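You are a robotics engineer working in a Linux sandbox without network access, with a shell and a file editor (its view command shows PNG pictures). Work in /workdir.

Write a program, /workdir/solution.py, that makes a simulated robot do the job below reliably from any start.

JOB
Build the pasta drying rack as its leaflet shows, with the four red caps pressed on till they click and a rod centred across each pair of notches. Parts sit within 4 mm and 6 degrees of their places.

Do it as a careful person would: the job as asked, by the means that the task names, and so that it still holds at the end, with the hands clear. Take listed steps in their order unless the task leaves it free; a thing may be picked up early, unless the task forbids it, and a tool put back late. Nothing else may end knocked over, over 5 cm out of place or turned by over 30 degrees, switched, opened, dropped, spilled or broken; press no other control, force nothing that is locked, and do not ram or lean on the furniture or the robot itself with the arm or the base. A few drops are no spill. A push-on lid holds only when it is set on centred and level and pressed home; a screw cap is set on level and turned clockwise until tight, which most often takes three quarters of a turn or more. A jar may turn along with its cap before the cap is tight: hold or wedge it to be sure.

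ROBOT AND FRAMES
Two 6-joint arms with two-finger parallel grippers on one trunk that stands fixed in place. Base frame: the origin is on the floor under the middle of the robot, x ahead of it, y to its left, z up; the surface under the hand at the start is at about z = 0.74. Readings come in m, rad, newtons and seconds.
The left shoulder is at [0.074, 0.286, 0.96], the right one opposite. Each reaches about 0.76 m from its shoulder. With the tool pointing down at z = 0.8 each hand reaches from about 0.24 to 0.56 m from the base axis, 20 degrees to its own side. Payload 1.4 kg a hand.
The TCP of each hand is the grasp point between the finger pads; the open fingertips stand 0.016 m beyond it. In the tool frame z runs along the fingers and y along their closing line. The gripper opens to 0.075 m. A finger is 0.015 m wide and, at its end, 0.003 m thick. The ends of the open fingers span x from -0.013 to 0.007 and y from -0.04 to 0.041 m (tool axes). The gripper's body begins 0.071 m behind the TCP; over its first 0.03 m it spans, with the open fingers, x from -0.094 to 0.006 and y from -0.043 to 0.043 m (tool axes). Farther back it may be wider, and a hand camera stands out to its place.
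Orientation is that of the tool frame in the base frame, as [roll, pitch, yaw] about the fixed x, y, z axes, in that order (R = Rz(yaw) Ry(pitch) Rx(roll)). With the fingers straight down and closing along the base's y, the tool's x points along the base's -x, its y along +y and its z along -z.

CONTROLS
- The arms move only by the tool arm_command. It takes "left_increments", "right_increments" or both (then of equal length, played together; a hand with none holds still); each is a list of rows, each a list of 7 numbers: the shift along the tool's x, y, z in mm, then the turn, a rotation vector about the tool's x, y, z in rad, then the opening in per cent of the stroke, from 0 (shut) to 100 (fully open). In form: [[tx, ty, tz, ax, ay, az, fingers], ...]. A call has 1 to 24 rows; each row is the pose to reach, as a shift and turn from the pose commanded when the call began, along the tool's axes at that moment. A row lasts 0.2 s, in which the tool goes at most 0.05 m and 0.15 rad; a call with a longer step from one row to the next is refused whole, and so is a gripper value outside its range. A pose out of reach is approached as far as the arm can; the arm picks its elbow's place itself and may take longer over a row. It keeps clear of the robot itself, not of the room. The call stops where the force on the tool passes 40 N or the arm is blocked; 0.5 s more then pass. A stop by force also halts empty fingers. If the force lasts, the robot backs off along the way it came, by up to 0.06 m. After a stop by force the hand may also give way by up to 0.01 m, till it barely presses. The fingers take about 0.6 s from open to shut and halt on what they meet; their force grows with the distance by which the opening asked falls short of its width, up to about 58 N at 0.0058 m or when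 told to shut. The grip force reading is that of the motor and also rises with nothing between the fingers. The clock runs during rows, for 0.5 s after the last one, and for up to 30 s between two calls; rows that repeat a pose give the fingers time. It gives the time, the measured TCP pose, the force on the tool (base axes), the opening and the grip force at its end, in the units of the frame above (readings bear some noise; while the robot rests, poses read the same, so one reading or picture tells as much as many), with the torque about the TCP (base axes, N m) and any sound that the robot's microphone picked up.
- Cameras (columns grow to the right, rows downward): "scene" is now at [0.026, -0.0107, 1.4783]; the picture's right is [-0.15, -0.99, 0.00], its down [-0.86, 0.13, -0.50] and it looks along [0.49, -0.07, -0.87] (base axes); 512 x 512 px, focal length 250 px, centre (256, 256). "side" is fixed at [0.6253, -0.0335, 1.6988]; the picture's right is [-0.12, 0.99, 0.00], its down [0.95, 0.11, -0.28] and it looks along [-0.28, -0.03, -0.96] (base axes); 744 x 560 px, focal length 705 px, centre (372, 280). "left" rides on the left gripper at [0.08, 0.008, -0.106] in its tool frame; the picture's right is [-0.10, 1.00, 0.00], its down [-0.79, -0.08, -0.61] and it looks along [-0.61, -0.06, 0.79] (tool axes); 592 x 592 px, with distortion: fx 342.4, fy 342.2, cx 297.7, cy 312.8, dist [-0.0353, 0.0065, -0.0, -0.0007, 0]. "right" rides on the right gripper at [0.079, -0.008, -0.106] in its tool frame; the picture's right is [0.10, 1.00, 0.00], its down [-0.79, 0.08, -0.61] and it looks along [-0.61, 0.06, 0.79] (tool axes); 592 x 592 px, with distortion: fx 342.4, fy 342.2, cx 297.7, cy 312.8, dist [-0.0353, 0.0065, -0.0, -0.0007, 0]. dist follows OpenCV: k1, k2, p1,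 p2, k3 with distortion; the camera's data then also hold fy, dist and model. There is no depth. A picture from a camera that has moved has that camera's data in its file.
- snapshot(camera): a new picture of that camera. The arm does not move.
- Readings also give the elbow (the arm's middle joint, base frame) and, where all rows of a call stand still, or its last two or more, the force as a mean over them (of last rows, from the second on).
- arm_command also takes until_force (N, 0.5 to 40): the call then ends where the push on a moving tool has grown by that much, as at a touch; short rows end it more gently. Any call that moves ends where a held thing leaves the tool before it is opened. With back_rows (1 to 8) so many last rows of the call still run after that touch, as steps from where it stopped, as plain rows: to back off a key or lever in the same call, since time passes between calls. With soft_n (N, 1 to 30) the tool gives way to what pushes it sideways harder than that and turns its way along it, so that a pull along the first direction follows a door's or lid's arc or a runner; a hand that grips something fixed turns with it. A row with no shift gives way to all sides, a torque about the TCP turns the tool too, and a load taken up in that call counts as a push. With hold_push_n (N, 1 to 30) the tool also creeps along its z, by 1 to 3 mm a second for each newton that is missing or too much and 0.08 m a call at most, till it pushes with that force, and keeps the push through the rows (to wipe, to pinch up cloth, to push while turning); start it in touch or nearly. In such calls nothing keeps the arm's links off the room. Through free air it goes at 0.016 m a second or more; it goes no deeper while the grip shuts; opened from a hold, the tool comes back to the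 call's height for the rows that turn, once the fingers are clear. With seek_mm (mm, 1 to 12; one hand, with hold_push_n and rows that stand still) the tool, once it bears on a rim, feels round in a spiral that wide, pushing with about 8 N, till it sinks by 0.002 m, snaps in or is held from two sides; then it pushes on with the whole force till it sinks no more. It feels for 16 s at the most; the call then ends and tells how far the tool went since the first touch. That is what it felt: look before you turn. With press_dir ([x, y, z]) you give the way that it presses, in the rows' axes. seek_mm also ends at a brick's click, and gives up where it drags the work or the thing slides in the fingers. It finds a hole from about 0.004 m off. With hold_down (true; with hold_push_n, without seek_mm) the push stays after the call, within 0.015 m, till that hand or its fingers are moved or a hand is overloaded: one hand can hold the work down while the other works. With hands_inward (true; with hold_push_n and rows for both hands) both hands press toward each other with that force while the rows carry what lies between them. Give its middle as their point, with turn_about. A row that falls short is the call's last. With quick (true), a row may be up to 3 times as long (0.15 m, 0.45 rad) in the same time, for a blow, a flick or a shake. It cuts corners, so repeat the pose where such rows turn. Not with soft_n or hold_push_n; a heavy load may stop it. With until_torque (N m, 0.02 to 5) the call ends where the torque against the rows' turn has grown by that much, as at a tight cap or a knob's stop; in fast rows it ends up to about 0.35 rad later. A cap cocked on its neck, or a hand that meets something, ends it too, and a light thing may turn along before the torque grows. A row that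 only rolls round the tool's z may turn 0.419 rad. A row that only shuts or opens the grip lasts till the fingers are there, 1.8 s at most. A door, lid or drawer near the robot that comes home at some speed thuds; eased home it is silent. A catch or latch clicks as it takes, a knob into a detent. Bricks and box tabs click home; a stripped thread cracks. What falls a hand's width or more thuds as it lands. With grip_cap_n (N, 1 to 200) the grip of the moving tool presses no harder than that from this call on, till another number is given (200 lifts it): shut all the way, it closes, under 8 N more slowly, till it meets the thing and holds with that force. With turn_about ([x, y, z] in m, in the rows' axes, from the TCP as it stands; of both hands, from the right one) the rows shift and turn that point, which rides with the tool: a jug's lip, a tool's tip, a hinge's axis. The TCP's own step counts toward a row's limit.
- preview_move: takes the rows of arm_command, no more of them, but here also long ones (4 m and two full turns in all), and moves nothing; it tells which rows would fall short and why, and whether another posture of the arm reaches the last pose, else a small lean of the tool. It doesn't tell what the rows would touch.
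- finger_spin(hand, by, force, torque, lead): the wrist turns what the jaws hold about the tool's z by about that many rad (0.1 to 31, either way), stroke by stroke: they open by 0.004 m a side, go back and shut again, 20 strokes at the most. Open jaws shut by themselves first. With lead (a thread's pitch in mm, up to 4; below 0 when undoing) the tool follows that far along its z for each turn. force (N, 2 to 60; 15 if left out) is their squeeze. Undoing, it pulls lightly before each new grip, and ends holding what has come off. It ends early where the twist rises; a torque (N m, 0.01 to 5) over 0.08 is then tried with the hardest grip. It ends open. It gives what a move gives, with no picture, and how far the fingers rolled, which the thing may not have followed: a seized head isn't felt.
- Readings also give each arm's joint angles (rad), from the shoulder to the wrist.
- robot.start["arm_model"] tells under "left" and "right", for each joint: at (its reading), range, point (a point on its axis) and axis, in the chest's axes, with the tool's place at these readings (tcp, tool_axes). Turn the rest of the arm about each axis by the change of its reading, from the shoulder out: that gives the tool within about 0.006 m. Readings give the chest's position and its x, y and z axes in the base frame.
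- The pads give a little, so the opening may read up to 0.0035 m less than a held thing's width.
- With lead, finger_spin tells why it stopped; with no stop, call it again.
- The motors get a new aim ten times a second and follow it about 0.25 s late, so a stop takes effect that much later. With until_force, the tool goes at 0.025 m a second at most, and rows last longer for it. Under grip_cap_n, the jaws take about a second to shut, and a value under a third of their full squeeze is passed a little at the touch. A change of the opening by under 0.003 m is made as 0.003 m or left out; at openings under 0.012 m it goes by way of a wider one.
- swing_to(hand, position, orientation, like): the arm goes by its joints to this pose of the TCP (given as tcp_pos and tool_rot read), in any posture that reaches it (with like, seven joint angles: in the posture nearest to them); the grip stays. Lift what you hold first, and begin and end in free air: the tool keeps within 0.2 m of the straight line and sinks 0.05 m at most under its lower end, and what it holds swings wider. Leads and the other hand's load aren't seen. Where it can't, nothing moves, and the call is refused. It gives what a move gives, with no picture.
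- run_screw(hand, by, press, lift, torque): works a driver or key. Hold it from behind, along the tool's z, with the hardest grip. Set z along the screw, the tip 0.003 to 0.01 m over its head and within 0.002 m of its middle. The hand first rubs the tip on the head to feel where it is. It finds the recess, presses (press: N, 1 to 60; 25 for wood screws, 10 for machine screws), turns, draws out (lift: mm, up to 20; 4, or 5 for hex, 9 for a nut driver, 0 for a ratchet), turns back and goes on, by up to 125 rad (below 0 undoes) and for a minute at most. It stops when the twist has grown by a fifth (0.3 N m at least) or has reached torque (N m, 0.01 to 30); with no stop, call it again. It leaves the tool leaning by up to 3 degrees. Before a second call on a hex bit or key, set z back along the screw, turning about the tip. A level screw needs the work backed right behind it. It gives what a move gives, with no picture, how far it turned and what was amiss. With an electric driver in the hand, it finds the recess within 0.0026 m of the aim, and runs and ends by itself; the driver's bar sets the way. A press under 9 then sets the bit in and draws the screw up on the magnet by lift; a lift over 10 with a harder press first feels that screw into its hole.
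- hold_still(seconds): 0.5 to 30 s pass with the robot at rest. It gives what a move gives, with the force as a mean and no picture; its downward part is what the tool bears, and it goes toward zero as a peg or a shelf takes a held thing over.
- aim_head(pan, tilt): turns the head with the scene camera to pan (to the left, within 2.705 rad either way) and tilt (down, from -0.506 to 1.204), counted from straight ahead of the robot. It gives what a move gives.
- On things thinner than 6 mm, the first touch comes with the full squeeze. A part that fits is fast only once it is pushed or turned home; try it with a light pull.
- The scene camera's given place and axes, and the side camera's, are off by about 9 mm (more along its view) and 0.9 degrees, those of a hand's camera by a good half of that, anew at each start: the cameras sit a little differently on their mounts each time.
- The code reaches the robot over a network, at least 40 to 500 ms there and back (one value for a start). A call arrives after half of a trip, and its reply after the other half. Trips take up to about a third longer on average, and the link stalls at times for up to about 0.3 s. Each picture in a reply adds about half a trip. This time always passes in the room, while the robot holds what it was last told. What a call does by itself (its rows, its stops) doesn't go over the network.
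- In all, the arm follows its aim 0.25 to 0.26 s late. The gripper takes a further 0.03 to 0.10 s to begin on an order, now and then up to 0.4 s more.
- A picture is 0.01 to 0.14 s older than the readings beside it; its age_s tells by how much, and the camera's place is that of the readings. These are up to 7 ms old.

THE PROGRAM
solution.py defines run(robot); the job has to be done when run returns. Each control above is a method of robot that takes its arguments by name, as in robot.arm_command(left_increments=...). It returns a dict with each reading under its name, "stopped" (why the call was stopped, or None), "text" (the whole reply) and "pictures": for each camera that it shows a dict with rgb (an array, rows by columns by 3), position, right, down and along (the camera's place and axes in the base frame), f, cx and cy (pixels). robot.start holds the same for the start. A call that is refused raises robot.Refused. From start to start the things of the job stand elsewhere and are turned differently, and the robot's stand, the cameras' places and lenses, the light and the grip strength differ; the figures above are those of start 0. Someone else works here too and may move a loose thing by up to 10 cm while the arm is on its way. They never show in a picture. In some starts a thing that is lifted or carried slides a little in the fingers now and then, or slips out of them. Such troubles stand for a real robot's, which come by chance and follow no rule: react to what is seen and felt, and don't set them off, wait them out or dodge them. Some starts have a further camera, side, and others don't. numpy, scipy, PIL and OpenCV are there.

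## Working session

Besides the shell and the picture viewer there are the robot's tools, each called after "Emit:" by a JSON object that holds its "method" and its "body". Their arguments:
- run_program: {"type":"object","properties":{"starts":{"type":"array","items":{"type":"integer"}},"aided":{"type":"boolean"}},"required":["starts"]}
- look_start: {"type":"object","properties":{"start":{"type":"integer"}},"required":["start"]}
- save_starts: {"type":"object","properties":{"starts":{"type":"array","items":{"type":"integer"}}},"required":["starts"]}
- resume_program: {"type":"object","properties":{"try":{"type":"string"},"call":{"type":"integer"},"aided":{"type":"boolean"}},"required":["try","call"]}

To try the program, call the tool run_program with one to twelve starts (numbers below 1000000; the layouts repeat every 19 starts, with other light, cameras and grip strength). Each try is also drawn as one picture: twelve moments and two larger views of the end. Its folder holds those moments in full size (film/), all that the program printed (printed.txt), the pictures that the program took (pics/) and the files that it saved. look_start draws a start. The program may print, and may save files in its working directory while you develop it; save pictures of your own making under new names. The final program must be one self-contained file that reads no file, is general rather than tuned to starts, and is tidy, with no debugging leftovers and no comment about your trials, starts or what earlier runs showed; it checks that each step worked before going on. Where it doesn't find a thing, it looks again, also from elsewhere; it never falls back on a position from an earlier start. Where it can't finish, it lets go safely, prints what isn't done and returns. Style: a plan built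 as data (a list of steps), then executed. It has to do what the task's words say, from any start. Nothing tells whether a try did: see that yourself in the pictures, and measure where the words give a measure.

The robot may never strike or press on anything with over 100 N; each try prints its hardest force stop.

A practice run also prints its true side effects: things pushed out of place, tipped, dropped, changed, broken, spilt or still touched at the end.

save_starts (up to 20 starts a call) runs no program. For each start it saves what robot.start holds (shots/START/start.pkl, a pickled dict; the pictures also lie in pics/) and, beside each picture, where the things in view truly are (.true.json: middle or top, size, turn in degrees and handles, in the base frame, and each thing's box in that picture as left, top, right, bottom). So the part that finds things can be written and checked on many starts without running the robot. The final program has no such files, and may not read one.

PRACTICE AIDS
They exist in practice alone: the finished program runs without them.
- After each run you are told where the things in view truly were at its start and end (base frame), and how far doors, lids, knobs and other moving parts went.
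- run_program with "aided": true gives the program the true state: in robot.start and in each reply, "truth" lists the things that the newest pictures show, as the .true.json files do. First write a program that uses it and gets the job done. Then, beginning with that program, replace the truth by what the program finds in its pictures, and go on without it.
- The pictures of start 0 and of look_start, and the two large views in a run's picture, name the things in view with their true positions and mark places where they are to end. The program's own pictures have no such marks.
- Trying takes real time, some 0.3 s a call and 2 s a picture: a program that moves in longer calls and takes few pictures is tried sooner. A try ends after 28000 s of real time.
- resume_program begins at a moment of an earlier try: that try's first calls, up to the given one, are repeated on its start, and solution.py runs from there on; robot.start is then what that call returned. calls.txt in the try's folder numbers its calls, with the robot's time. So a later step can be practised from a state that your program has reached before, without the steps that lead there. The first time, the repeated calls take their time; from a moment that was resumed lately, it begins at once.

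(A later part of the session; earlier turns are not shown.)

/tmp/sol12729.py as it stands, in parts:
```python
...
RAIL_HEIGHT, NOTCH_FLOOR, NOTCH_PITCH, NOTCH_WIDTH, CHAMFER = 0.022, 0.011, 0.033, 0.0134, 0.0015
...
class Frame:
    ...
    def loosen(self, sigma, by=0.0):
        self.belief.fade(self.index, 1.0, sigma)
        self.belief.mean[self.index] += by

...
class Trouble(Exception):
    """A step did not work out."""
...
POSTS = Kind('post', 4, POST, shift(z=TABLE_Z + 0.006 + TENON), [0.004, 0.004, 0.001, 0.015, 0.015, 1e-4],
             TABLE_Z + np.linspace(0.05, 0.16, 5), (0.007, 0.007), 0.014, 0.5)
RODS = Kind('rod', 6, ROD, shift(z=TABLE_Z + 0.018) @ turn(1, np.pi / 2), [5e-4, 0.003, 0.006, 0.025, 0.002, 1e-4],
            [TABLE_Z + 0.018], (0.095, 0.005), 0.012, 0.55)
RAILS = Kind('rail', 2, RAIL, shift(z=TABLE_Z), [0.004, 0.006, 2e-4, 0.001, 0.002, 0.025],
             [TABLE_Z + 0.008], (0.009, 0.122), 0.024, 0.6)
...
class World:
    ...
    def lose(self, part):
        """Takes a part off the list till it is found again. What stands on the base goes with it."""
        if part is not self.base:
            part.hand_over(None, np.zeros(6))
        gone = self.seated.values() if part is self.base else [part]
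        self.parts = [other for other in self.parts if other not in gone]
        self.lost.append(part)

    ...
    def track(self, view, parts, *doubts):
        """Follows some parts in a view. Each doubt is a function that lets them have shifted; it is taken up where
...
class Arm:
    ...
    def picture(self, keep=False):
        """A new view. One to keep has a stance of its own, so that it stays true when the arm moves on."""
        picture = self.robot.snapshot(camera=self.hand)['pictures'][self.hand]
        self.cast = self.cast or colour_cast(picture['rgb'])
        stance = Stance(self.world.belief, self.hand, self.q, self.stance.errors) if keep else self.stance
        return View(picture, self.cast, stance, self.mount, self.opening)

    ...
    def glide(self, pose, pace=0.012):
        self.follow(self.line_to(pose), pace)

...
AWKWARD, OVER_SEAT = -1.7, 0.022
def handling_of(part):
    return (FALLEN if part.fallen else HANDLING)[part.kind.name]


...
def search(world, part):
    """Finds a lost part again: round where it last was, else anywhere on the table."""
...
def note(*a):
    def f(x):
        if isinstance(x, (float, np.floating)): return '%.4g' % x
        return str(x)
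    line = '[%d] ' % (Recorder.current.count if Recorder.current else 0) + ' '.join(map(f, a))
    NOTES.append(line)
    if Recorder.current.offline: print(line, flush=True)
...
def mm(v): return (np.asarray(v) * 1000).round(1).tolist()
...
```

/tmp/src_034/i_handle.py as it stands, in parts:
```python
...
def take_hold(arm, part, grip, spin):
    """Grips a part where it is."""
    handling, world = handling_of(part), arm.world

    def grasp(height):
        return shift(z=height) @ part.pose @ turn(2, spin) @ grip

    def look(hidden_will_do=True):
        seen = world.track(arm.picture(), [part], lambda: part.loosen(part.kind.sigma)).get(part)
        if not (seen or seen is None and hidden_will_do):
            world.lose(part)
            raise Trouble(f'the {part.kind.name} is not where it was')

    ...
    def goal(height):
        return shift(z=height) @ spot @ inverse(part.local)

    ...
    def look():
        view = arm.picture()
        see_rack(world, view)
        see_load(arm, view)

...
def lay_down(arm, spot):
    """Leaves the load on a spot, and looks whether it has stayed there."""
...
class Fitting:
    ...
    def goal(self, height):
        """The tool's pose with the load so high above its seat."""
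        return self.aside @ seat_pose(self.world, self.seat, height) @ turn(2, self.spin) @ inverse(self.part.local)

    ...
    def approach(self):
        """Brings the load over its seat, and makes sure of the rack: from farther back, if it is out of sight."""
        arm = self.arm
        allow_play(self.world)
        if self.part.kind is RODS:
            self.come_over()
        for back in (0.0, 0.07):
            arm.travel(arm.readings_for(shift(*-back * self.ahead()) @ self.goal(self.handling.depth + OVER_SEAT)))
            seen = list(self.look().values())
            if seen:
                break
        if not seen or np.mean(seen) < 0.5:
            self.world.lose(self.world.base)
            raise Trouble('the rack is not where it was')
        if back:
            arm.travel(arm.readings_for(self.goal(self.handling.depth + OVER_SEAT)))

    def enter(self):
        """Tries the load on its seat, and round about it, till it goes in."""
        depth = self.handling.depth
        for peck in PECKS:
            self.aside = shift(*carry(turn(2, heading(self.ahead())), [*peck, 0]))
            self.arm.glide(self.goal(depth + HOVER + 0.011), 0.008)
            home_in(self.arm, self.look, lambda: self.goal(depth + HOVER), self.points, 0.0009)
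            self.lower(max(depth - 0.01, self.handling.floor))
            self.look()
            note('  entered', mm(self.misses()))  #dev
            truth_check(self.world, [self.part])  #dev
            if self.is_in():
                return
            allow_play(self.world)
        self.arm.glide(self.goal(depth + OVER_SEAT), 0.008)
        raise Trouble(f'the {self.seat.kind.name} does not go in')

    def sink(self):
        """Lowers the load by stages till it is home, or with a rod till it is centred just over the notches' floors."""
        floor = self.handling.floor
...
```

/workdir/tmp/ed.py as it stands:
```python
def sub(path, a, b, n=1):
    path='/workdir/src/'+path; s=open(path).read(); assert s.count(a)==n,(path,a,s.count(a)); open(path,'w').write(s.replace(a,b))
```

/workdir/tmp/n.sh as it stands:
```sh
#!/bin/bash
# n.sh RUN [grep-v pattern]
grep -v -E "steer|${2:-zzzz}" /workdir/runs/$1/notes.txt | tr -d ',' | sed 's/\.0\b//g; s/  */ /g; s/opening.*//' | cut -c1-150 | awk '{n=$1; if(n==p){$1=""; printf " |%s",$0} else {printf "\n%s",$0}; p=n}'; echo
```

View /workdir/tmp/m.png

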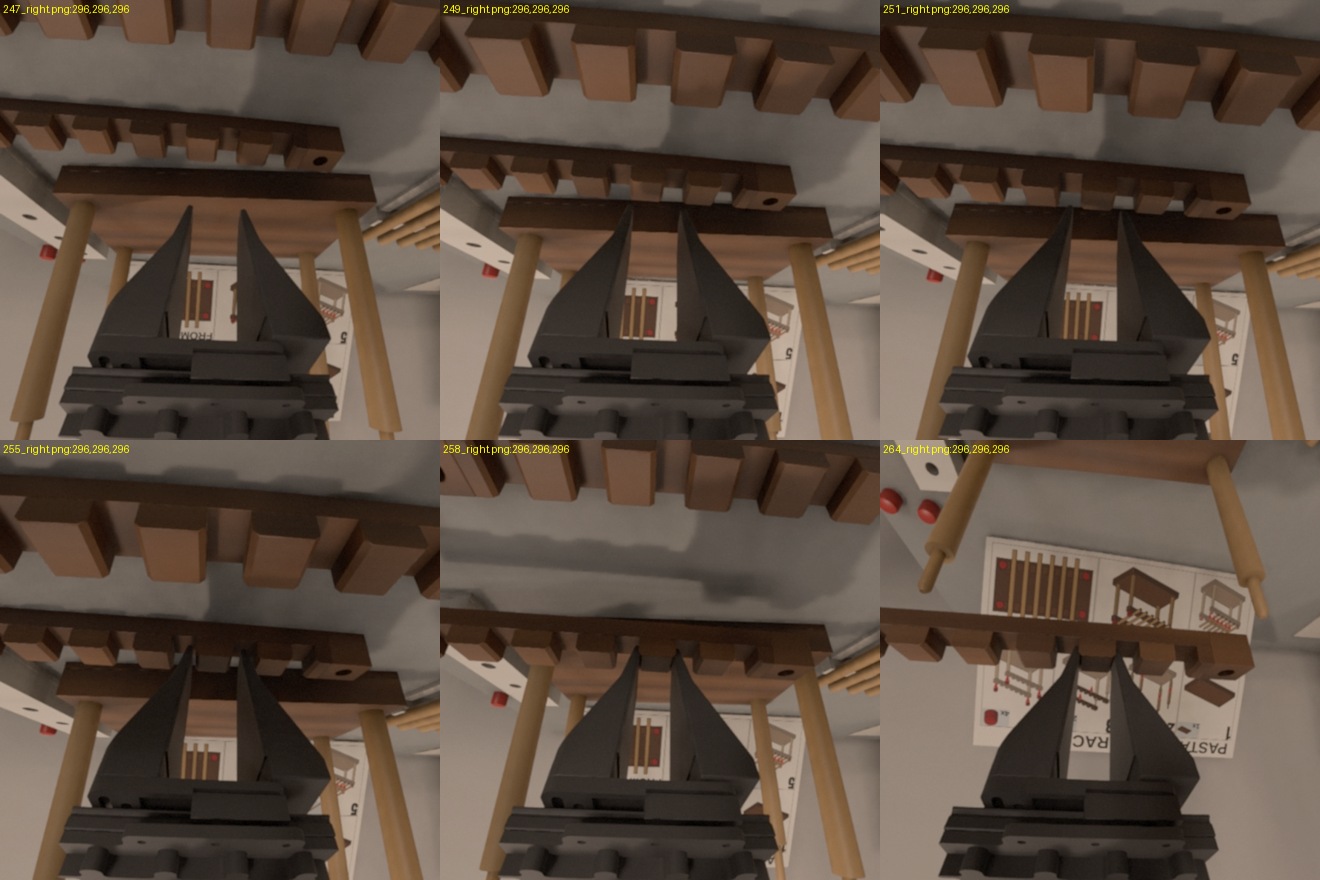

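```bash
cd /workdir; python3 - <<'EOF'
import glob,re,collections
c=collections.Counter(); ex=collections.defaultdict(list)
for f in glob.glob('runs/03[1-4]_start*/notes.txt')+glob.glob('runs/029_start*/notes.txt'):
    step=0
    for l in open(f):
        m=re.search(r'===== (\d+)',l)
        if m: step=int(m.group(1))
        m=re.search(r'rack ([oX.]+)$',l.strip())
        if m and 3<=step<=18:
            s=m.group(1); n=step-2
            s=s[:n]
            t=(s[:5]+s[7:11]).replace('.','')
            a=s.replace('.','')
            k=(round(t.count('o')/len(t),1) if t else None, len(a)>0 and a.count('o')/len(a)>=0.5)
            c[k]+=1
            if k[0] is None or k[0]<0.6: ex[k].append((f[5:17],step,l.strip()))
for k in sorted(c,key=str): print(k,c[k],ex[k][:4])
EOF
grep -h "TROUBLE" runs/03[1-4]_start*/notes.txt runs/029_start*/notes.txt runs/02[78]_start*/notes.txt| sed 's/^\[[0-9]*\] TROUBLE //; s/far \|near \|left \|right //g; s/stopped in row.*hand)//; s/rod [1-6]/rod/' | cut -c1-100 | sort | uniq -c | sort -rn
```

```text
(0.0, False) 1 [('032_start72/', 14, '[615]   rack XXXXXXXXXXXX')]
(0.4, False) 2 [('029_start46/', 14, '[599]   rack oooXXoXoXXXX'), ('029_start46/', 14, '[690]   rack oooXoXXXXXXo')]
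(0.5, True) 7 [('032_start75/', 4, '[154]   rack oX'), ('032_start78/', 4, '[133]   rack oX'), ('034_start85/', 4, '[122]   rack oX'), ('034_start85/', 4, '[138]   rack oX')]
(0.6, True) 3 []
(0.7, True) 23 []
(0.8, True) 34 []
(0.9, True) 156 []
(1.0, True) 6652 []
(None, False) 101 [('034_start79/', 3, '[131]   rack .'), ('034_start79/', 3, '[137]   rack .'), ('034_start79/', 3, '[139]   rack .'), ('034_start79/', 3, '[149]   rack .o')]
(None, True) 4 [('032_start74/', 9, '[323]   rack .....o.o'), ('034_start85/', 9, '[375]   rack .....o.o'), ('029_start55/', 9, '[363]   rack .....o.o'), ('029_start47/', 9, '[364]   rack .....o.o')]
     10 fit the cap no arm can bring a cap there
      9 fit the post no arm can bring a post there
      9 fit the post dev drop
      8 fit the cap the cap is not where it was
      7 fit the rail the rail is not where it was
      7 fit the rail dev drop
      6 fit the rail the rail does not go in
      6 fit the cap something is in the way of the hand
      6 fit the cap dev drop
      5 fit the rod the rod does not sit right
      5 fit the rail the arm was stopped: out of reach
      4 fit the rod the rod is not where it was
      4 fit the rod the rod does not go in
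      4 fit the rod the arm was stopped: : the held thing the tool; the commanded pose is now the measured o
      4 fit the rod the arm finds no clear way
      4 fit the rail something is in the way of the hand
      4 fit the rail a rail is not found again
      3 fit the rod something is in the way of the hand
      3 fit the rod dev drop
      3 fit the post the post does not go in
      3 fit the post a post is not found again
      3 fit the cap a cap is not found again
      3 find the parts the base is not seen
      3 check the rack no arm can bring a cap there
      2 fit the post the post is not where it was
      2 fit the cap the fingers are not round the cap
      2 check the rack not in place: rod
      2 bring the rails within reach the arm was stopped: : the held thing the tool; the commanded pose is n
      1 fit the rod the rod is not seen in its seat
      1 fit the rod the rack is not where it was
      1 fit the rod the fingers shut to 0.0000 m on the rod
      1 fit the rail the arm was stopped: : the held thing the tool; the commanded pose is now the measured 
      1 fit the post the post does not sit right
      1 fit the post something is in the way of the hand
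      1 fit the cap the cap is not seen in its seat
      1 fit the cap the arm was stopped: : the held thing the tool; the commanded pose is now the measured o
      1 fit the cap the arm does not reach there
      1 find the parts the views of the base do not agree
      1 find the parts the base is not seen well enough
      1 check the rack not in place: cap
      1 bring the caps within reach the cap is not where it was
```

```bash
cd /workdir/tmp; cat > e2.py <<'EOF'
from ed import sub
sub('i_handle.py', '''    """Grips a part where it is."""
    handling, world = handling_of(part), arm.world
''', '''    """Grips a part where it is. One that has been moved is given up, even a rail that lies whole notches off."""
    handling, world = handling_of(part), arm.world
    doubts = [partial(part.loosen, part.kind.sigma, notches * NOTCH_PITCH * np.eye(6)[1])
              for notches in ((0, -1, 1, -2, 2, -3, 3) if part.kind is RAILS else [0])]
''')
sub('i_handle.py', '''        seen = world.track(arm.picture(), [part], lambda: part.loosen(part.kind.sigma)).get(part)
        if not (seen or seen is None and hidden_will_do):
''', '''        before, seen = part.pose, world.track(arm.picture(), [part], *doubts).get(part)
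        note('  seen', seen, mm((part.pose - before)[:3, 3]))  #dev
        if not (seen or seen is None and hidden_will_do) or np.linalg.norm((part.pose - before)[:3, 3]) > 0.018:
''')
sub('i_handle.py', '''        """Brings the load over its seat, and makes sure of the rack: from farther back, if it is out of sight."""''',
'''        """Brings the load over its seat, and makes sure of the rack: from farther back, if it is out of sight. Rails
        and rods count last for that, as they look much the same a notch farther on."""''')
sub('i_handle.py', '''            seen = list(self.look().values())
            if seen:
                break
        if not seen or np.mean(seen) < 0.5:
''', '''            seen = self.look()
            if seen:
                break
        telling = [part for part in seen if part.kind not in (RAILS, RODS)] or seen
        if not seen or np.mean([seen[part] for part in telling]) < 0.5:
''')
sub('i_handle.py', '''        """Tries the load on its seat, and round about it, till it goes in."""''',
'''        """Tries the load on its seat, and round about it, till it goes in. Else it is to be picked up afresh."""''')
sub('i_handle.py', '''        self.arm.glide(self.goal(depth + OVER_SEAT), 0.008)
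        raise''', '''        self.arm.glide(self.goal(depth + OVER_SEAT), 0.008)
        if self.part.kind is not POSTS:
            lay_down(self.arm, self.part.origin)
            self.world.lose(self.part)
        raise''')
EOF
python3 e2.py; cd ..; export OMP_NUM_THREADS=1; python3 build.py; V=1 timeout 300 python3 replay.py 034_start82 7 8 2>&1 | grep -v steer | tr -d ',' | sed 's/\.0\b//g; s/np.int64//g; s/np.float64//g; s/  */ /g' | cut -c1-150 | head -14; cat build.py
```

```text
2396 lines
[210] ===== 7 fit the far rail clock 0 cpu 0.5963
[210] choice right -1.05 [343 -89.1 740.2] tilt 28 spin 0.00
[214] track False 0.25 [('rail' (69) (0.25))]
[214] track True 0.61 [('rail' (206) (0.61))]
[214] track True 0.95 [('rail' (266) (0.95))]
[214] seen True [-6.3 -43.7 0]
fit the far rail: the rail is not where it was
[214] TROUBLE fit the far rail the rail is not where it was
DIVERGED at 216 arm_command
"""build.py [final] [resume=RUN:STEP] [stop=N] [out=file]"""
import glob, sys, re
def source(final=False):
    files = sorted(f for f in glob.glob('/workdir/src/*.py') if 'exp_common' not in f and not (final and f.endswith('_dev.py')))
    text = '\n'.join(open(f).read() for f in files)
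    if final:
        text = ''.join(l for l in text.splitlines(True) if not l.rstrip().endswith('#dev'))
        text = text.replace(' if not RESUME else None', '')
    return text
if __name__ == '__main__':
    a = dict(x.split('=') if '=' in x else (x, 1) for x in sys.argv[1:])
    text = source('final' in a)
    if 'resume' in a:
        run, step = a['resume'].split(':'); path = '/workdir/runs/%s/state%02d.pkl' % (run, int(step))
        text = text.replace('RESUME = None', 'RESUME = (%r, %d)' % (path, int(step)))
        print([l for l in open('/workdir/runs/%s/notes.txt' % run) if '===== %d ' % int(step) in l])
    if 'drop' in a: text = text.replace('DROP_IN = []', 'DROP_IN = [%s]' % a['drop'])
    if 'swing' in a: text = text.replace('SWING = []', 'SWING = [%s]' % a['swing'])
    if 'stop' in a: text = text.replace('STOP_AT = 99', 'STOP_AT = %s' % a['stop'])
    compile(text, 'solution.py', 'exec'); open(a.get('out', '/workdir/solution.py'), 'w').write(text); print(len(text.splitlines()), 'lines')
```

```bash
cd /workdir; python3 build.py resume=034_start82:7 stop=9; sed -n '1,2p;208,213p' runs/034_start82/calls.txt | cut -c1-150
```

```text
['[210] ===== 7 fit the far rail clock 362.1 cpu 124.1\n']
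2396 lines
1 1.0 s swing_to
2 2.0 s swing_to
208 357.4 s arm_command
209 362.1 s arm_command
210 362.3 s snapshot
211 365.3 s arm_command
212 367.2 s arm_command
213 369.4 s arm_command
```

Emit:
{"method": "resume_program", "body": {"try": "034_start82", "call": 210, "aided": true}}

```text
start 82: the program ran to its end; ended at 568 s after 125 calls; force stops 0; side effects: none; picture: runs/035_start82/film.png
truly, at the start (base frame, m): rack base middle [0.469, -0.091, 0.754], turned -91.0 degrees; rack post middle [0.393, -0.269, 0.848], turned -90.0 degrees; rack post middle [0.445, -0.269, 0.848], turned -90.0 degrees; rack post middle [0.497, -0.269, 0.848], turned -90.0 degrees; rack post middle [0.549, -0.27, 0.848], turned -90.0 degrees; notched rail middle [0.358, -0.086, 0.751], turned -95.0 degrees; notched rail middle [0.284, -0.082, 0.751], turned -93.0 degrees; drying rod middle [0.43, 0.225, 0.758], turned -102.0 degrees; drying rod middle [0.424, 0.199, 0.758], turned -102.0 degrees; drying rod middle [0.418, 0.172, 0.758], turned -102.0 degrees; drying rod middle [0.413, 0.146, 0.758], turned -102.0 degrees; drying rod middle [0.407, 0.12, 0.758], turned -102.0 degrees; drying rod middle [0.401, 0.093, 0.758], turned -102.0 degrees; post cap middle [0.4, -0.335, 0.75], turned -117.0 degrees; post cap middle [0.597, -0.351, 0.75], turned 26.0 degrees; post cap middle [0.608, -0.309, 0.75], turned 174.0 degrees
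truly, at the end (base frame, m): rack base middle [0.469, -0.091, 0.754], turned -91.0 degrees; rack post middle [0.522, 0.018, 0.849], turned -63.0 degrees; rack post middle [0.52, -0.202, 0.849], turned -71.0 degrees; rack post middle [0.419, 0.019, 0.849], turned -61.0 degrees; rack post middle [0.416, -0.201, 0.849], turned -80.0 degrees; notched rail middle [0.522, -0.092, 0.929], turned -90.0 degrees; notched rail middle [0.418, -0.091, 0.929], turned -91.0 degrees; drying rod middle [0.43, 0.225, 0.758], turned -102.0 degrees; drying rod middle [0.424, 0.199, 0.758], turned -102.0 degrees; drying rod middle [0.418, 0.172, 0.758], turned -102.0 degrees; drying rod middle [0.413, 0.146, 0.758], turned -102.0 degrees; drying rod middle [0.407, 0.12, 0.758], turned -102.0 degrees; drying rod middle [0.401, 0.093, 0.758], turned -102.0 degrees; post cap middle [0.4, -0.335, 0.75], turned -117.0 degrees; post cap middle [0.597, -0.351, 0.75], turned 26.0 degrees; post cap middle [0.608, -0.309, 0.75], turned 174.0 degrees
fit the far rail: the rail is not where it was
```

```bash
cd /workdir; grep -H "TROUBLE" runs/03[1-4]_start*/notes.txt runs/029_start*/notes.txt runs/02[78]_start*/notes.txt | grep -E "rod is not where|post is not where|rod does not sit|rod is not seen" | cut -c6-110; echo; bash tmp/n.sh 034_start94 | awk -F'[][]' '$2>470 && $2<640' | cut -c1-330 | awk '/===== 13/{f=1} /===== 14/{f=0} f' | head -70
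```

```text
031_start64/notes.txt:[364] TROUBLE fit the far right post the post is not where it was
034_start94/notes.txt:[616] TROUBLE fit the rod 1 the rod does not sit right
029_start38/notes.txt:[543] TROUBLE fit the rod 4 the rod does not sit right
029_start40/notes.txt:[619] TROUBLE fit the rod 3 the rod is not where it was
029_start40/notes.txt:[642] TROUBLE fit the rod 3 the rod is not where it was
029_start40/notes.txt:[703] TROUBLE fit the rod 4 the rod is not where it was
029_start40/notes.txt:[783] TROUBLE fit the rod 6 the rod is not where it was
029_start41/notes.txt:[847] TROUBLE fit the rod 3 the rod does not sit right
029_start46/notes.txt:[550] TROUBLE fit the rod 2 the rod is not seen in its seat
029_start56/notes.txt:[677] TROUBLE fit the rod 4 the rod does not sit right
027_start12/notes.txt:[173] TROUBLE fit the far right post the post is not where it was
027_start7/notes.txt:[649] TROUBLE fit the rod 5 the rod does not sit right

[577] rack ooooooooooo | left [[-0.3 -0.1 0.6] [-0.5 -0.2 0.6]] | truth cap[0.9 0.8 -0.5] | ===== 13 fit the rod 1 clock 890.8 cpu 310.7 | choice right -0.74 [500.7 119.8 758.5] tilt 28 spin 0.17 end
[583] miss [[-0.6 -0.3 11.2]]
[585] miss [[-1.8 -1.8 2.9]]
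[587] miss [[0.7 1.3 0.2]]
[590] at grasp [-0.9 -1 -3.4]
[591] shut 10.6 [-0.5 -0.6 -3.7]
[593] load True [-0.3 -0.1 -0.6 -0.6 4.9 -2.9] 
[596] over 9 [-1.5 -0.6 120.4]
[597] swings [0.78 0.7 0.72 0.7 0.65 0.58 0.62 0.28 0.18 0.22 0.19 0.17 0.14 0.07 0.13 0.15]
[599] rack oooooooo..o | load True [0.6 -0.1 -1.5 0.5 -20.3 0.8]
[601] rack oooooooo..o | load True [-0.2 0 0.3 -0.2 -1.9 -0.4] | miss [[-1.3 -1.5 10.1] [-1.3 -1.9 9.9]]
[603] rack oooooooo..o | load True [-0 -0 0.1 -0.1 -0.3 -0.3] | miss [[0.6 -0.1 4.9] [0.6 -0.2 4.9]]
[605] rack oooooooo..o | load True [-0.1 -0 0.1 -0.1 0.1 -0.2] | miss [[-0.9 -0.3 -2.3] [-0.9 -0.3 -2.8]]
[607] rack oooooooo..o | load True [0.2 -0 -0.3 -0 1.4 -0.1] | miss [[0.9 0.9 7.1] [0.9 0.9 7.1]]
[609] rack oooooooo..o | load True [-0.1 0 0.2 0.1 -1.6 -0] | miss [[-0.2 0.1 4.3] [-0.1 0.3 4.3]]
[611] rack oooooooo..o | load True [-0.1 0 0.1 0 -0.6 -0.1] | miss [[0.1 -0.4 -0.7] [0.1 -0.3 -0.4]]
[613] rack oooooooo..o | load True [0 -0 -0.1 -0 0.1 -0] | entered [[0.6 -0.2 4.3] [0.6 0.2 4.3]] | truth rod[-1 0.6 1.4]
[616] rack oooooooo..oo | left [[3.2 -0.5 0.3] [3.2 -0.3 -0.2]] | TROUBLE fit the rod 1 the rod does not sit right
[618] left [[3.2 -0.5 0.3] [3.2 -0.3 -0.2]] | choice right -0.44 [509.3 -162.6 935.7] tilt 24 spin 0.17 end
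[622] miss [[0.1 -0.9 6.4]]
[624] miss [[1 0 2.2]]
[627] at grasp [-1 0.2 -2.5]
[628] shut 10.6 [-1.1 0.2 -2.4]
[630] rack oooooooo..o | load True [-0 0 -0.3 -1 -9.6 -0.2] | sunk [[0.4 -0.4 2.1] [0.4 -0.1 2.6]]
```

```bash
cd /workdir; bash tmp/n.sh 029_start40 | awk -F'[][]' '$2>560 && $2<660' | cut -c1-220 | grep -v "guess" | grep -E "TROUBLE|gone|truth|choice" | head -14; echo; bash tmp/n.sh 031_start64 | awk -F'[][]' '$2>300 && $2<420' | cut -c1-220 | grep -E "TROUBLE|gone|truth|choice" | head
```

```text
[585] shut 0 [-47.1 9 -9] | TROUBLE fit the rod 3 the fingers shut to 0.0000 m on the rod
[610] TROUBLE fit the rod 3 something is in the way of the left hand
[612] choice right -0.92 [465.4 161.4 758.6] tilt 16 spin 0.35 end
[619] TROUBLE fit the rod 3 the rod is not where it was
[642] TROUBLE fit the rod 3 the rod is not where it was

[364] TROUBLE fit the far right post the post is not where it was
```

```bash
cd /workdir/tmp; cat > e3.py <<'EOF'
from ed import sub
sub('i_handle.py', '''            self.world.lose(self.part)
        raise Trouble(f'the {self.seat.kind.name} does not go in')''', '''            self.world.lose(self.part)
        elif len(self.world.seated) == 1:
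            self.world.lose(self.world.base)
        raise Trouble(f'the {self.seat.kind.name} does not go in')''')
sub('i_handle.py', '''till it goes in. Else it is to be picked up afresh."""''', '''till it goes in. If it won't, it is put back to be found
        and picked up afresh; a post is kept in hand, and the base is looked for again if nothing stands on it."""''')
EOF
python3 e3.py; cd ..; cat src/zz_dev.py; cat src/g_grasp.py
```

```text
real_run = run
def run(robot):
    try:
        real_run(robot)
    except Halt:
        pass
    except Exception:
        note(traceback.format_exc()); print(traceback.format_exc()[-700:])
    flush(Recorder.current)

SWING = []
real_command = Arm.command
def command(self, aims):
    if not DROP_IN or self.load is None or self.grip > 0: return real_command(self, aims)
    if 'plan' not in DROP:
        rng = np.random.default_rng(int(1e6 * np.abs(Recorder.current.start['left_joint angles']).sum()))
        DROP['plan'] = {int(rng.integers(a, b + 1)): d or rng.uniform(0.03, 0.42) for a, b, d in DROP_IN}; note('drop plan', DROP['plan'])
    aims, last = list(aims), self.aim
    for k, aim in enumerate(aims):
        DROP['carried'] += np.linalg.norm((links(self.hand, aim)[-1] - links(self.hand, last)[-1])[:3, 3]); last = aim
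        if DROP['carried'] > DROP['plan'].get(DROP['step'], 99):
            del DROP['plan'][DROP['step']]
            self.grip = 0.0
            if k: real_command(self, aims[:k])
            if SWING:
                force, rows = SWING.pop(0)
                for cap, n in ((force, rows), (200, 3)):
                    self.take_reading(self.robot.arm_command(**{self.hand + '_increments': [[0] * 7] * n}, grip_cap_n=cap))
                note('SWING', force, rows, self.opening); return real_command(self, aims[k:])
            self.grip = self.opening + 0.008; real_command(self, (aims[k:] + 3 * aims[-1:])[:4]); self.grip = 0; real_command(self, [self.aim] * 5)
            note('DROP', self.load.kind.name, mm(self.load.pose[:3, 3]), 'opening', self.opening)
            self.swing(self.q)
            raise Trouble('dev drop')
    real_command(self, aims)
Arm.command = command

# ---------------------------------------------------------------- choosing a grasp

# How a kind of part is handled: the width between the fingers and the opening to come with; its grips (the tool's
# pose in the part's axes) and the turns about its z that leave it the same; how far above the grasp the hand waits,
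# clear of all, and how far it aims from; how deep the part sinks into its seat, how far down it is brought, and the
# points that must meet the seat.
Handling = namedtuple('Handling', 'width opening grips spins wait aim depth floor keys')
TILTS = np.radians(np.arange(-28, 53, 4))
ALL_ROUND = np.radians(np.arange(0, 360, 10))


def fingers_down_to(height, tilt, x=0.0):
    """The tilted tool whose lowest fingertip corner is at a height, with the middle of the pads' ends over x."""
    pose = hand_pose((0, 0, 0), 0, tilt)
    return shift(x - carry(pose, [-0.003, 0, 0.008])[0], 0, height - carry(pose, FINGERS[1].skin)[:, 2].min()) @ pose


HANDLING = {
    'post': Handling(2 * POST_RADIUS, 0.036,
                     [fingers_down_to(POST_BODY - drop, tilt) for tilt in TILTS for drop in (0.028, 0.036)],
                     ALL_ROUND, 0.075, 0.012, TENON, -0.002, [[0, 0, -TENON], [0, 0, 0.02]]),
    'rail': Handling(NOTCH_PITCH - NOTCH_WIDTH, 0.027, [fingers_down_to(NOTCH_FLOOR + 0.001, tilt) for tilt in TILTS],
                     [0.0], 0.045, 0.014, PIN, -0.002, [[0, -HOLE_Y, 0], [0, HOLE_Y, 0]]),
    'cap': Handling(2 * CAP_RADIUS, 0.04, [fingers_down_to(z, tilt) for tilt in TILTS for z in (0.005, 0.01)],
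                    ALL_ROUND, 0.05, 0.012, PIN - RAIL_HEIGHT, 0.002, [[0, 0, 0], [0, 0, 0.01]]),
    'rod': Handling(2 * ROD_RADIUS, 0.022,
                    [turn(1, -np.pi / 2) @ fingers_down_to(-0.009, tilt, x) for tilt in TILTS for x in (-0.02, -0.079)],
                    ALL_ROUND, 0.045, 0.018, RAIL_HEIGHT - NOTCH_FLOOR, 0.002, [[0, 0, -HOLE_X], [0, 0, HOLE_X]]),
}


def flat_grips(heights, depths, angles):
    """Grips at some heights of a round part that lies tipped by an angle, the fingertips so deep beyond its axis."""
    return [shift(z=height) @ turn(1, -angle) @ fingers_down_to(-depth, tilt)
            for height, depth, angle, tilt in itertools.product(heights, depths, angles, TILTS)]


# A part that has fallen is taken with the fingers less far apart, and by other grips if it lies flat.
FLAT_GRIPS = {'post': flat_grips((0.02, 0.06, 0.1), (0.0065, 0.003), (QUARTER, -QUARTER)),
              'rail': [fingers_down_to(NOTCH_FLOOR + 0.001, tilt + side * QUARTER, -side * 0.003)
                       for side in (-1, 1) for tilt in TILTS if side * tilt <= 0],
              'cap': flat_grips((0.011, 0.014), [0.0075], (QUARTER, -QUARTER, UPTURNED, -UPTURNED)),
              'rod': flat_grips((0.02, -0.02, -0.079), [0.004], [QUARTER])}
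FALLEN = {name: handling._replace(opening=min(handling.opening, handling.width + 0.01), grips=FLAT_GRIPS[name])
          for name, handling in HANDLING.items()}
Choice = namedtuple('Choice', 'score arm part grip spin')
AWKWARD, OVER_SEAT = -1.7, 0.022


def handling_of(part):
    return (FALLEN if part.fallen else HANDLING)[part.kind.name]


def best_spin(arm, scene, pose, grip, handling, rise, extra=SIGHT_LINE):
    """The score and turn with which the hand best holds a part at a pose, sees it, and rises from there."""
    options, best = [], (-np.inf, 0.0)
    for spin in handling.spins:
        tool = pose @ turn(2, spin) @ grip
        if tool[2, 2] > 0.05 or joint_room(joints_for(arm.hand, tool)) < -0.1:
            continue
        low, high = (arm.stance.readings_for(shift(z=z) @ tool) for z in (0, rise))
        room = min(joint_room(low), joint_room(high))
        if room > 0.03:
            strain = 1.5 * (1 + tool[2, 2]) + 0.8 * tool[2, 1] ** 2 + 0.5 * max(tool[2, 0], 0) + 0.04 * low[5] ** 2
            options.append((-np.exp(-room / 0.12) - strain, spin, low, high))
    for score, spin, low, high in sorted(options, key=lambda option: -option[0]):
        gaps, risk, way = np.ones(2), 0.0, list(np.linspace(high, low, int(rise / 0.03) + 2))
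        while way and score - risk > best[0]:
            gaps = np.minimum(gaps, arm.gaps(scene, way.pop(), handling.opening, extra))
            risk = np.exp(-gaps / 0.004) @ [1, 2] if gaps.min() > 0 else np.inf
        if score - risk > best[0]:
            best = score - risk, spin
    return best


def holds(world, pieces, kind, pose, rise=None):
    """The scores and the turns of holding a part at a pose among pieces, for each arm and each grip."""
    handling, scene = HANDLING[kind.name], Scene(pieces)
    return np.moveaxis([[best_spin(arm, scene, pose, grip, handling, rise or handling.wait) for grip in handling.grips]
                        for arm in world.arms.values()], 2, 0)


def choose_grasp(world, part, here, there):
    """The best arm and grip, given the holds where a part is and their scores where it is to go."""
    scores = here[0] + there
    arm, grip = np.unravel_index(scores.argmax(), scores.shape)
    return Choice(scores[arm, grip], list(world.arms.values())[arm], part, HANDLING[part.kind.name].grips[grip],
                  here[1][arm, grip])


def free_spots(world, pieces, kind):
    """At each of some distances before the base, the roomiest pose on the stretch of table where the parts lay."""
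    scene, spots = Scene([piece for piece in pieces if piece[0] is not TABLE]), []
    for x in np.arange(-0.101, 0.24 - world.base.pose[0, 3], -0.6 * kind.border):
        options = [(0.009, None)]
        for y in sorted(np.arange(-0.26, 0.1, 0.01), key=lambda y: abs(y + 0.02)):
            pose = world.base.pose @ shift(x, y, -BASE_HEIGHT)
            if world.has_room(kind.shape, pose):
                gap = scene.gap(carry(pose, kind.shape.skin), 0.02 if kind is RAILS else 0.04)
                options.append((round(gap, 3), pose))
        spots.append(max(options, key=lambda option: option[0])[1])
    return [spot for spot in spots if spot is not None]


def choose_layover(world, part, spots, now, later, there):
    """A grasp that brings a part to one of the spots among the pieces now, such that a second grasp can take it on
    from among the later ones. Failing that, the spot is the one farthest from the trunk."""
    here, options = holds(world, now + [(part.shape, part.pose)], part.kind, part.pose), [(-np.inf, None, None)]
    for spot in spots:
        choice = choose_grasp(world, part, here, holds(world, now, part.kind, spot)[0])
        if choice.score > -np.inf:
            second = (there + holds(world, later + [(part.shape, spot)], part.kind, spot)[0]).max()
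            options.append((choice.score + max(second, 12 * (spot[0, 3] - 1)), choice, spot))
    return max(options, key=lambda option: option[0])


def flat_holds(world, part, pose):
    """The ways to take a fallen part from a pose. A grip counts the less, the less of the pads lies on the part."""
    handling, scene = FALLEN[part.kind.name], Scene(world.pieces([part]) + [(part.shape, pose)])
    for arm, grip in itertools.product(world.arms.values(), handling.grips):
        score, spin = best_spin(arm, scene, pose, grip, handling, handling.wait)
        if score > -np.inf:
            yield Choice(score - 150 * abs(carry(grip, [-0.003, 0, 0.008])[0]), arm, part, grip, spin)


def choose_flat_grasp(world, part, pose, goal):
    """The best arm and grip to take a fallen part from a pose to a goal in the rack."""
    handling, scene = FALLEN[part.kind.name], Scene(world.pieces([part]))
    best = Choice(-np.inf, None, part, None, 0.0)
    for choice in sorted(flat_holds(world, part, pose), key=lambda choice: -choice.score):
        if choice.score > best.score:
            there, _ = best_spin(choice.arm, scene, goal, choice.grip, handling, handling.depth + OVER_SEAT)
            best = max(best, choice._replace(score=choice.score + there), key=lambda option: option.score)
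    return best


def choose_turnover(world, part, goal):
    """A grasp of a fallen part and a pose to let it go in, from which it settles upright or better placed for its
    goal. Gives None where no such move is worth its while."""
    handling, scene, shape = FALLEN[part.kind.name], Scene(world.pieces([part])), part.shape
    stands, random, options = part.kind in (RAILS, CAPS), np.random.default_rng(world.searches), []

    def promise(pose):
        return max(choose_flat_grasp(world, part, pose, goal).score, -9) + 6 * stands * pose[2, 2]

    leans = np.radians([22, 70, 90] if stands else [90])
    pairs = [(choice, lean) for choice in flat_holds(world, part, part.pose) for lean in np.r_[leans, -leans]
             if -0.46 < (turn(1, lean) @ choice.grip)[0, 2] < 0.73 and (turn(1, lean) @ choice.grip)[2, 2] < 0]
    base = world.base.pose
    spots = [base @ shift(x, y, -BASE_HEIGHT) for x in np.arange(-0.101, 0.25 - base[0, 3], -0.015)
             for y in np.arange(-0.2, 0.15, 0.04)] + [base] * 10
    for number in random.permutation(len(pairs) * len(spots))[:600]:
        (choice, lean), spot = pairs[number % len(pairs)], spots[number // len(pairs)]
        held, settled = shape.resting(lean), shape.resting(np.round(lean / QUARTER) * QUARTER)
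        skin = carry(inverse(choice.grip), shape.skin[carry(held, shape.skin)[:, 2] > 0.008])
        score, spin = best_spin(choice.arm, scene, spot, held @ choice.grip, handling, handling.wait, skin)
        held, settled = spot @ turn(2, spin) @ held, spot @ turn(2, spin) @ settled
        if score > -np.inf and world.has_room(shape, settled):
            options.append((choice.score + score, choice, held, settled))
    options.sort(key=lambda option: -option[0] - 6 * stands * option[3][2, 2])
    options = [(promise(part.pose), None, None)] + [
        (score + promise(settled), choice, held) for score, choice, held, settled in options[:6]]
    note('  turnover', len(pairs), [round(option[0], 1) for option in options])  #dev
    return max(options, key=lambda option: option[0])[1:]
```

```bash
cd /workdir; python3 build.py stop=9 "drop=(3,6,0),(7,8,0)"; rm -rf /tmp/src_036; cp -r src /tmp/src_036; cat tmp/drops.py
```

```text
2399 lines
import sys,glob,re,pickle,numpy as np
for d in sorted(glob.glob('/workdir/runs/%s*'%sys.argv[1])):
    L=open(d+'/notes.txt').read().splitlines(); log=pickle.load(open(d+'/log.pkl','rb')); print('==',d.split('/')[-1])
    on=False; best=None
    for l in L:
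        n=l.split(']')[0][1:]
        if 'DROP' in l or ('left the tool' in l and 'TROUBLE' in l): on=True; print(l[:100])
        if not on: continue
        if ' guess ' in l:
            s=float(l.split()[-1])
            if best is None or best[2]!=n or s>best[0]:
                if best and best[2]!=n: print('   ',best[1])
                best=(s,'[%s] best %s'%(n,'['+l.split('] [')[-1]),n)
            continue
        if best: print('   ',best[1]); best=None
        if '=====' in l: on=False; print('    ->',l[:60]); continue
        if any(k in l for k in ('TROUBLE','choice','gone','layover','entered')) and 'dev drop' not in l and 'left the tool' not in l: print('   ',l[:130])
```

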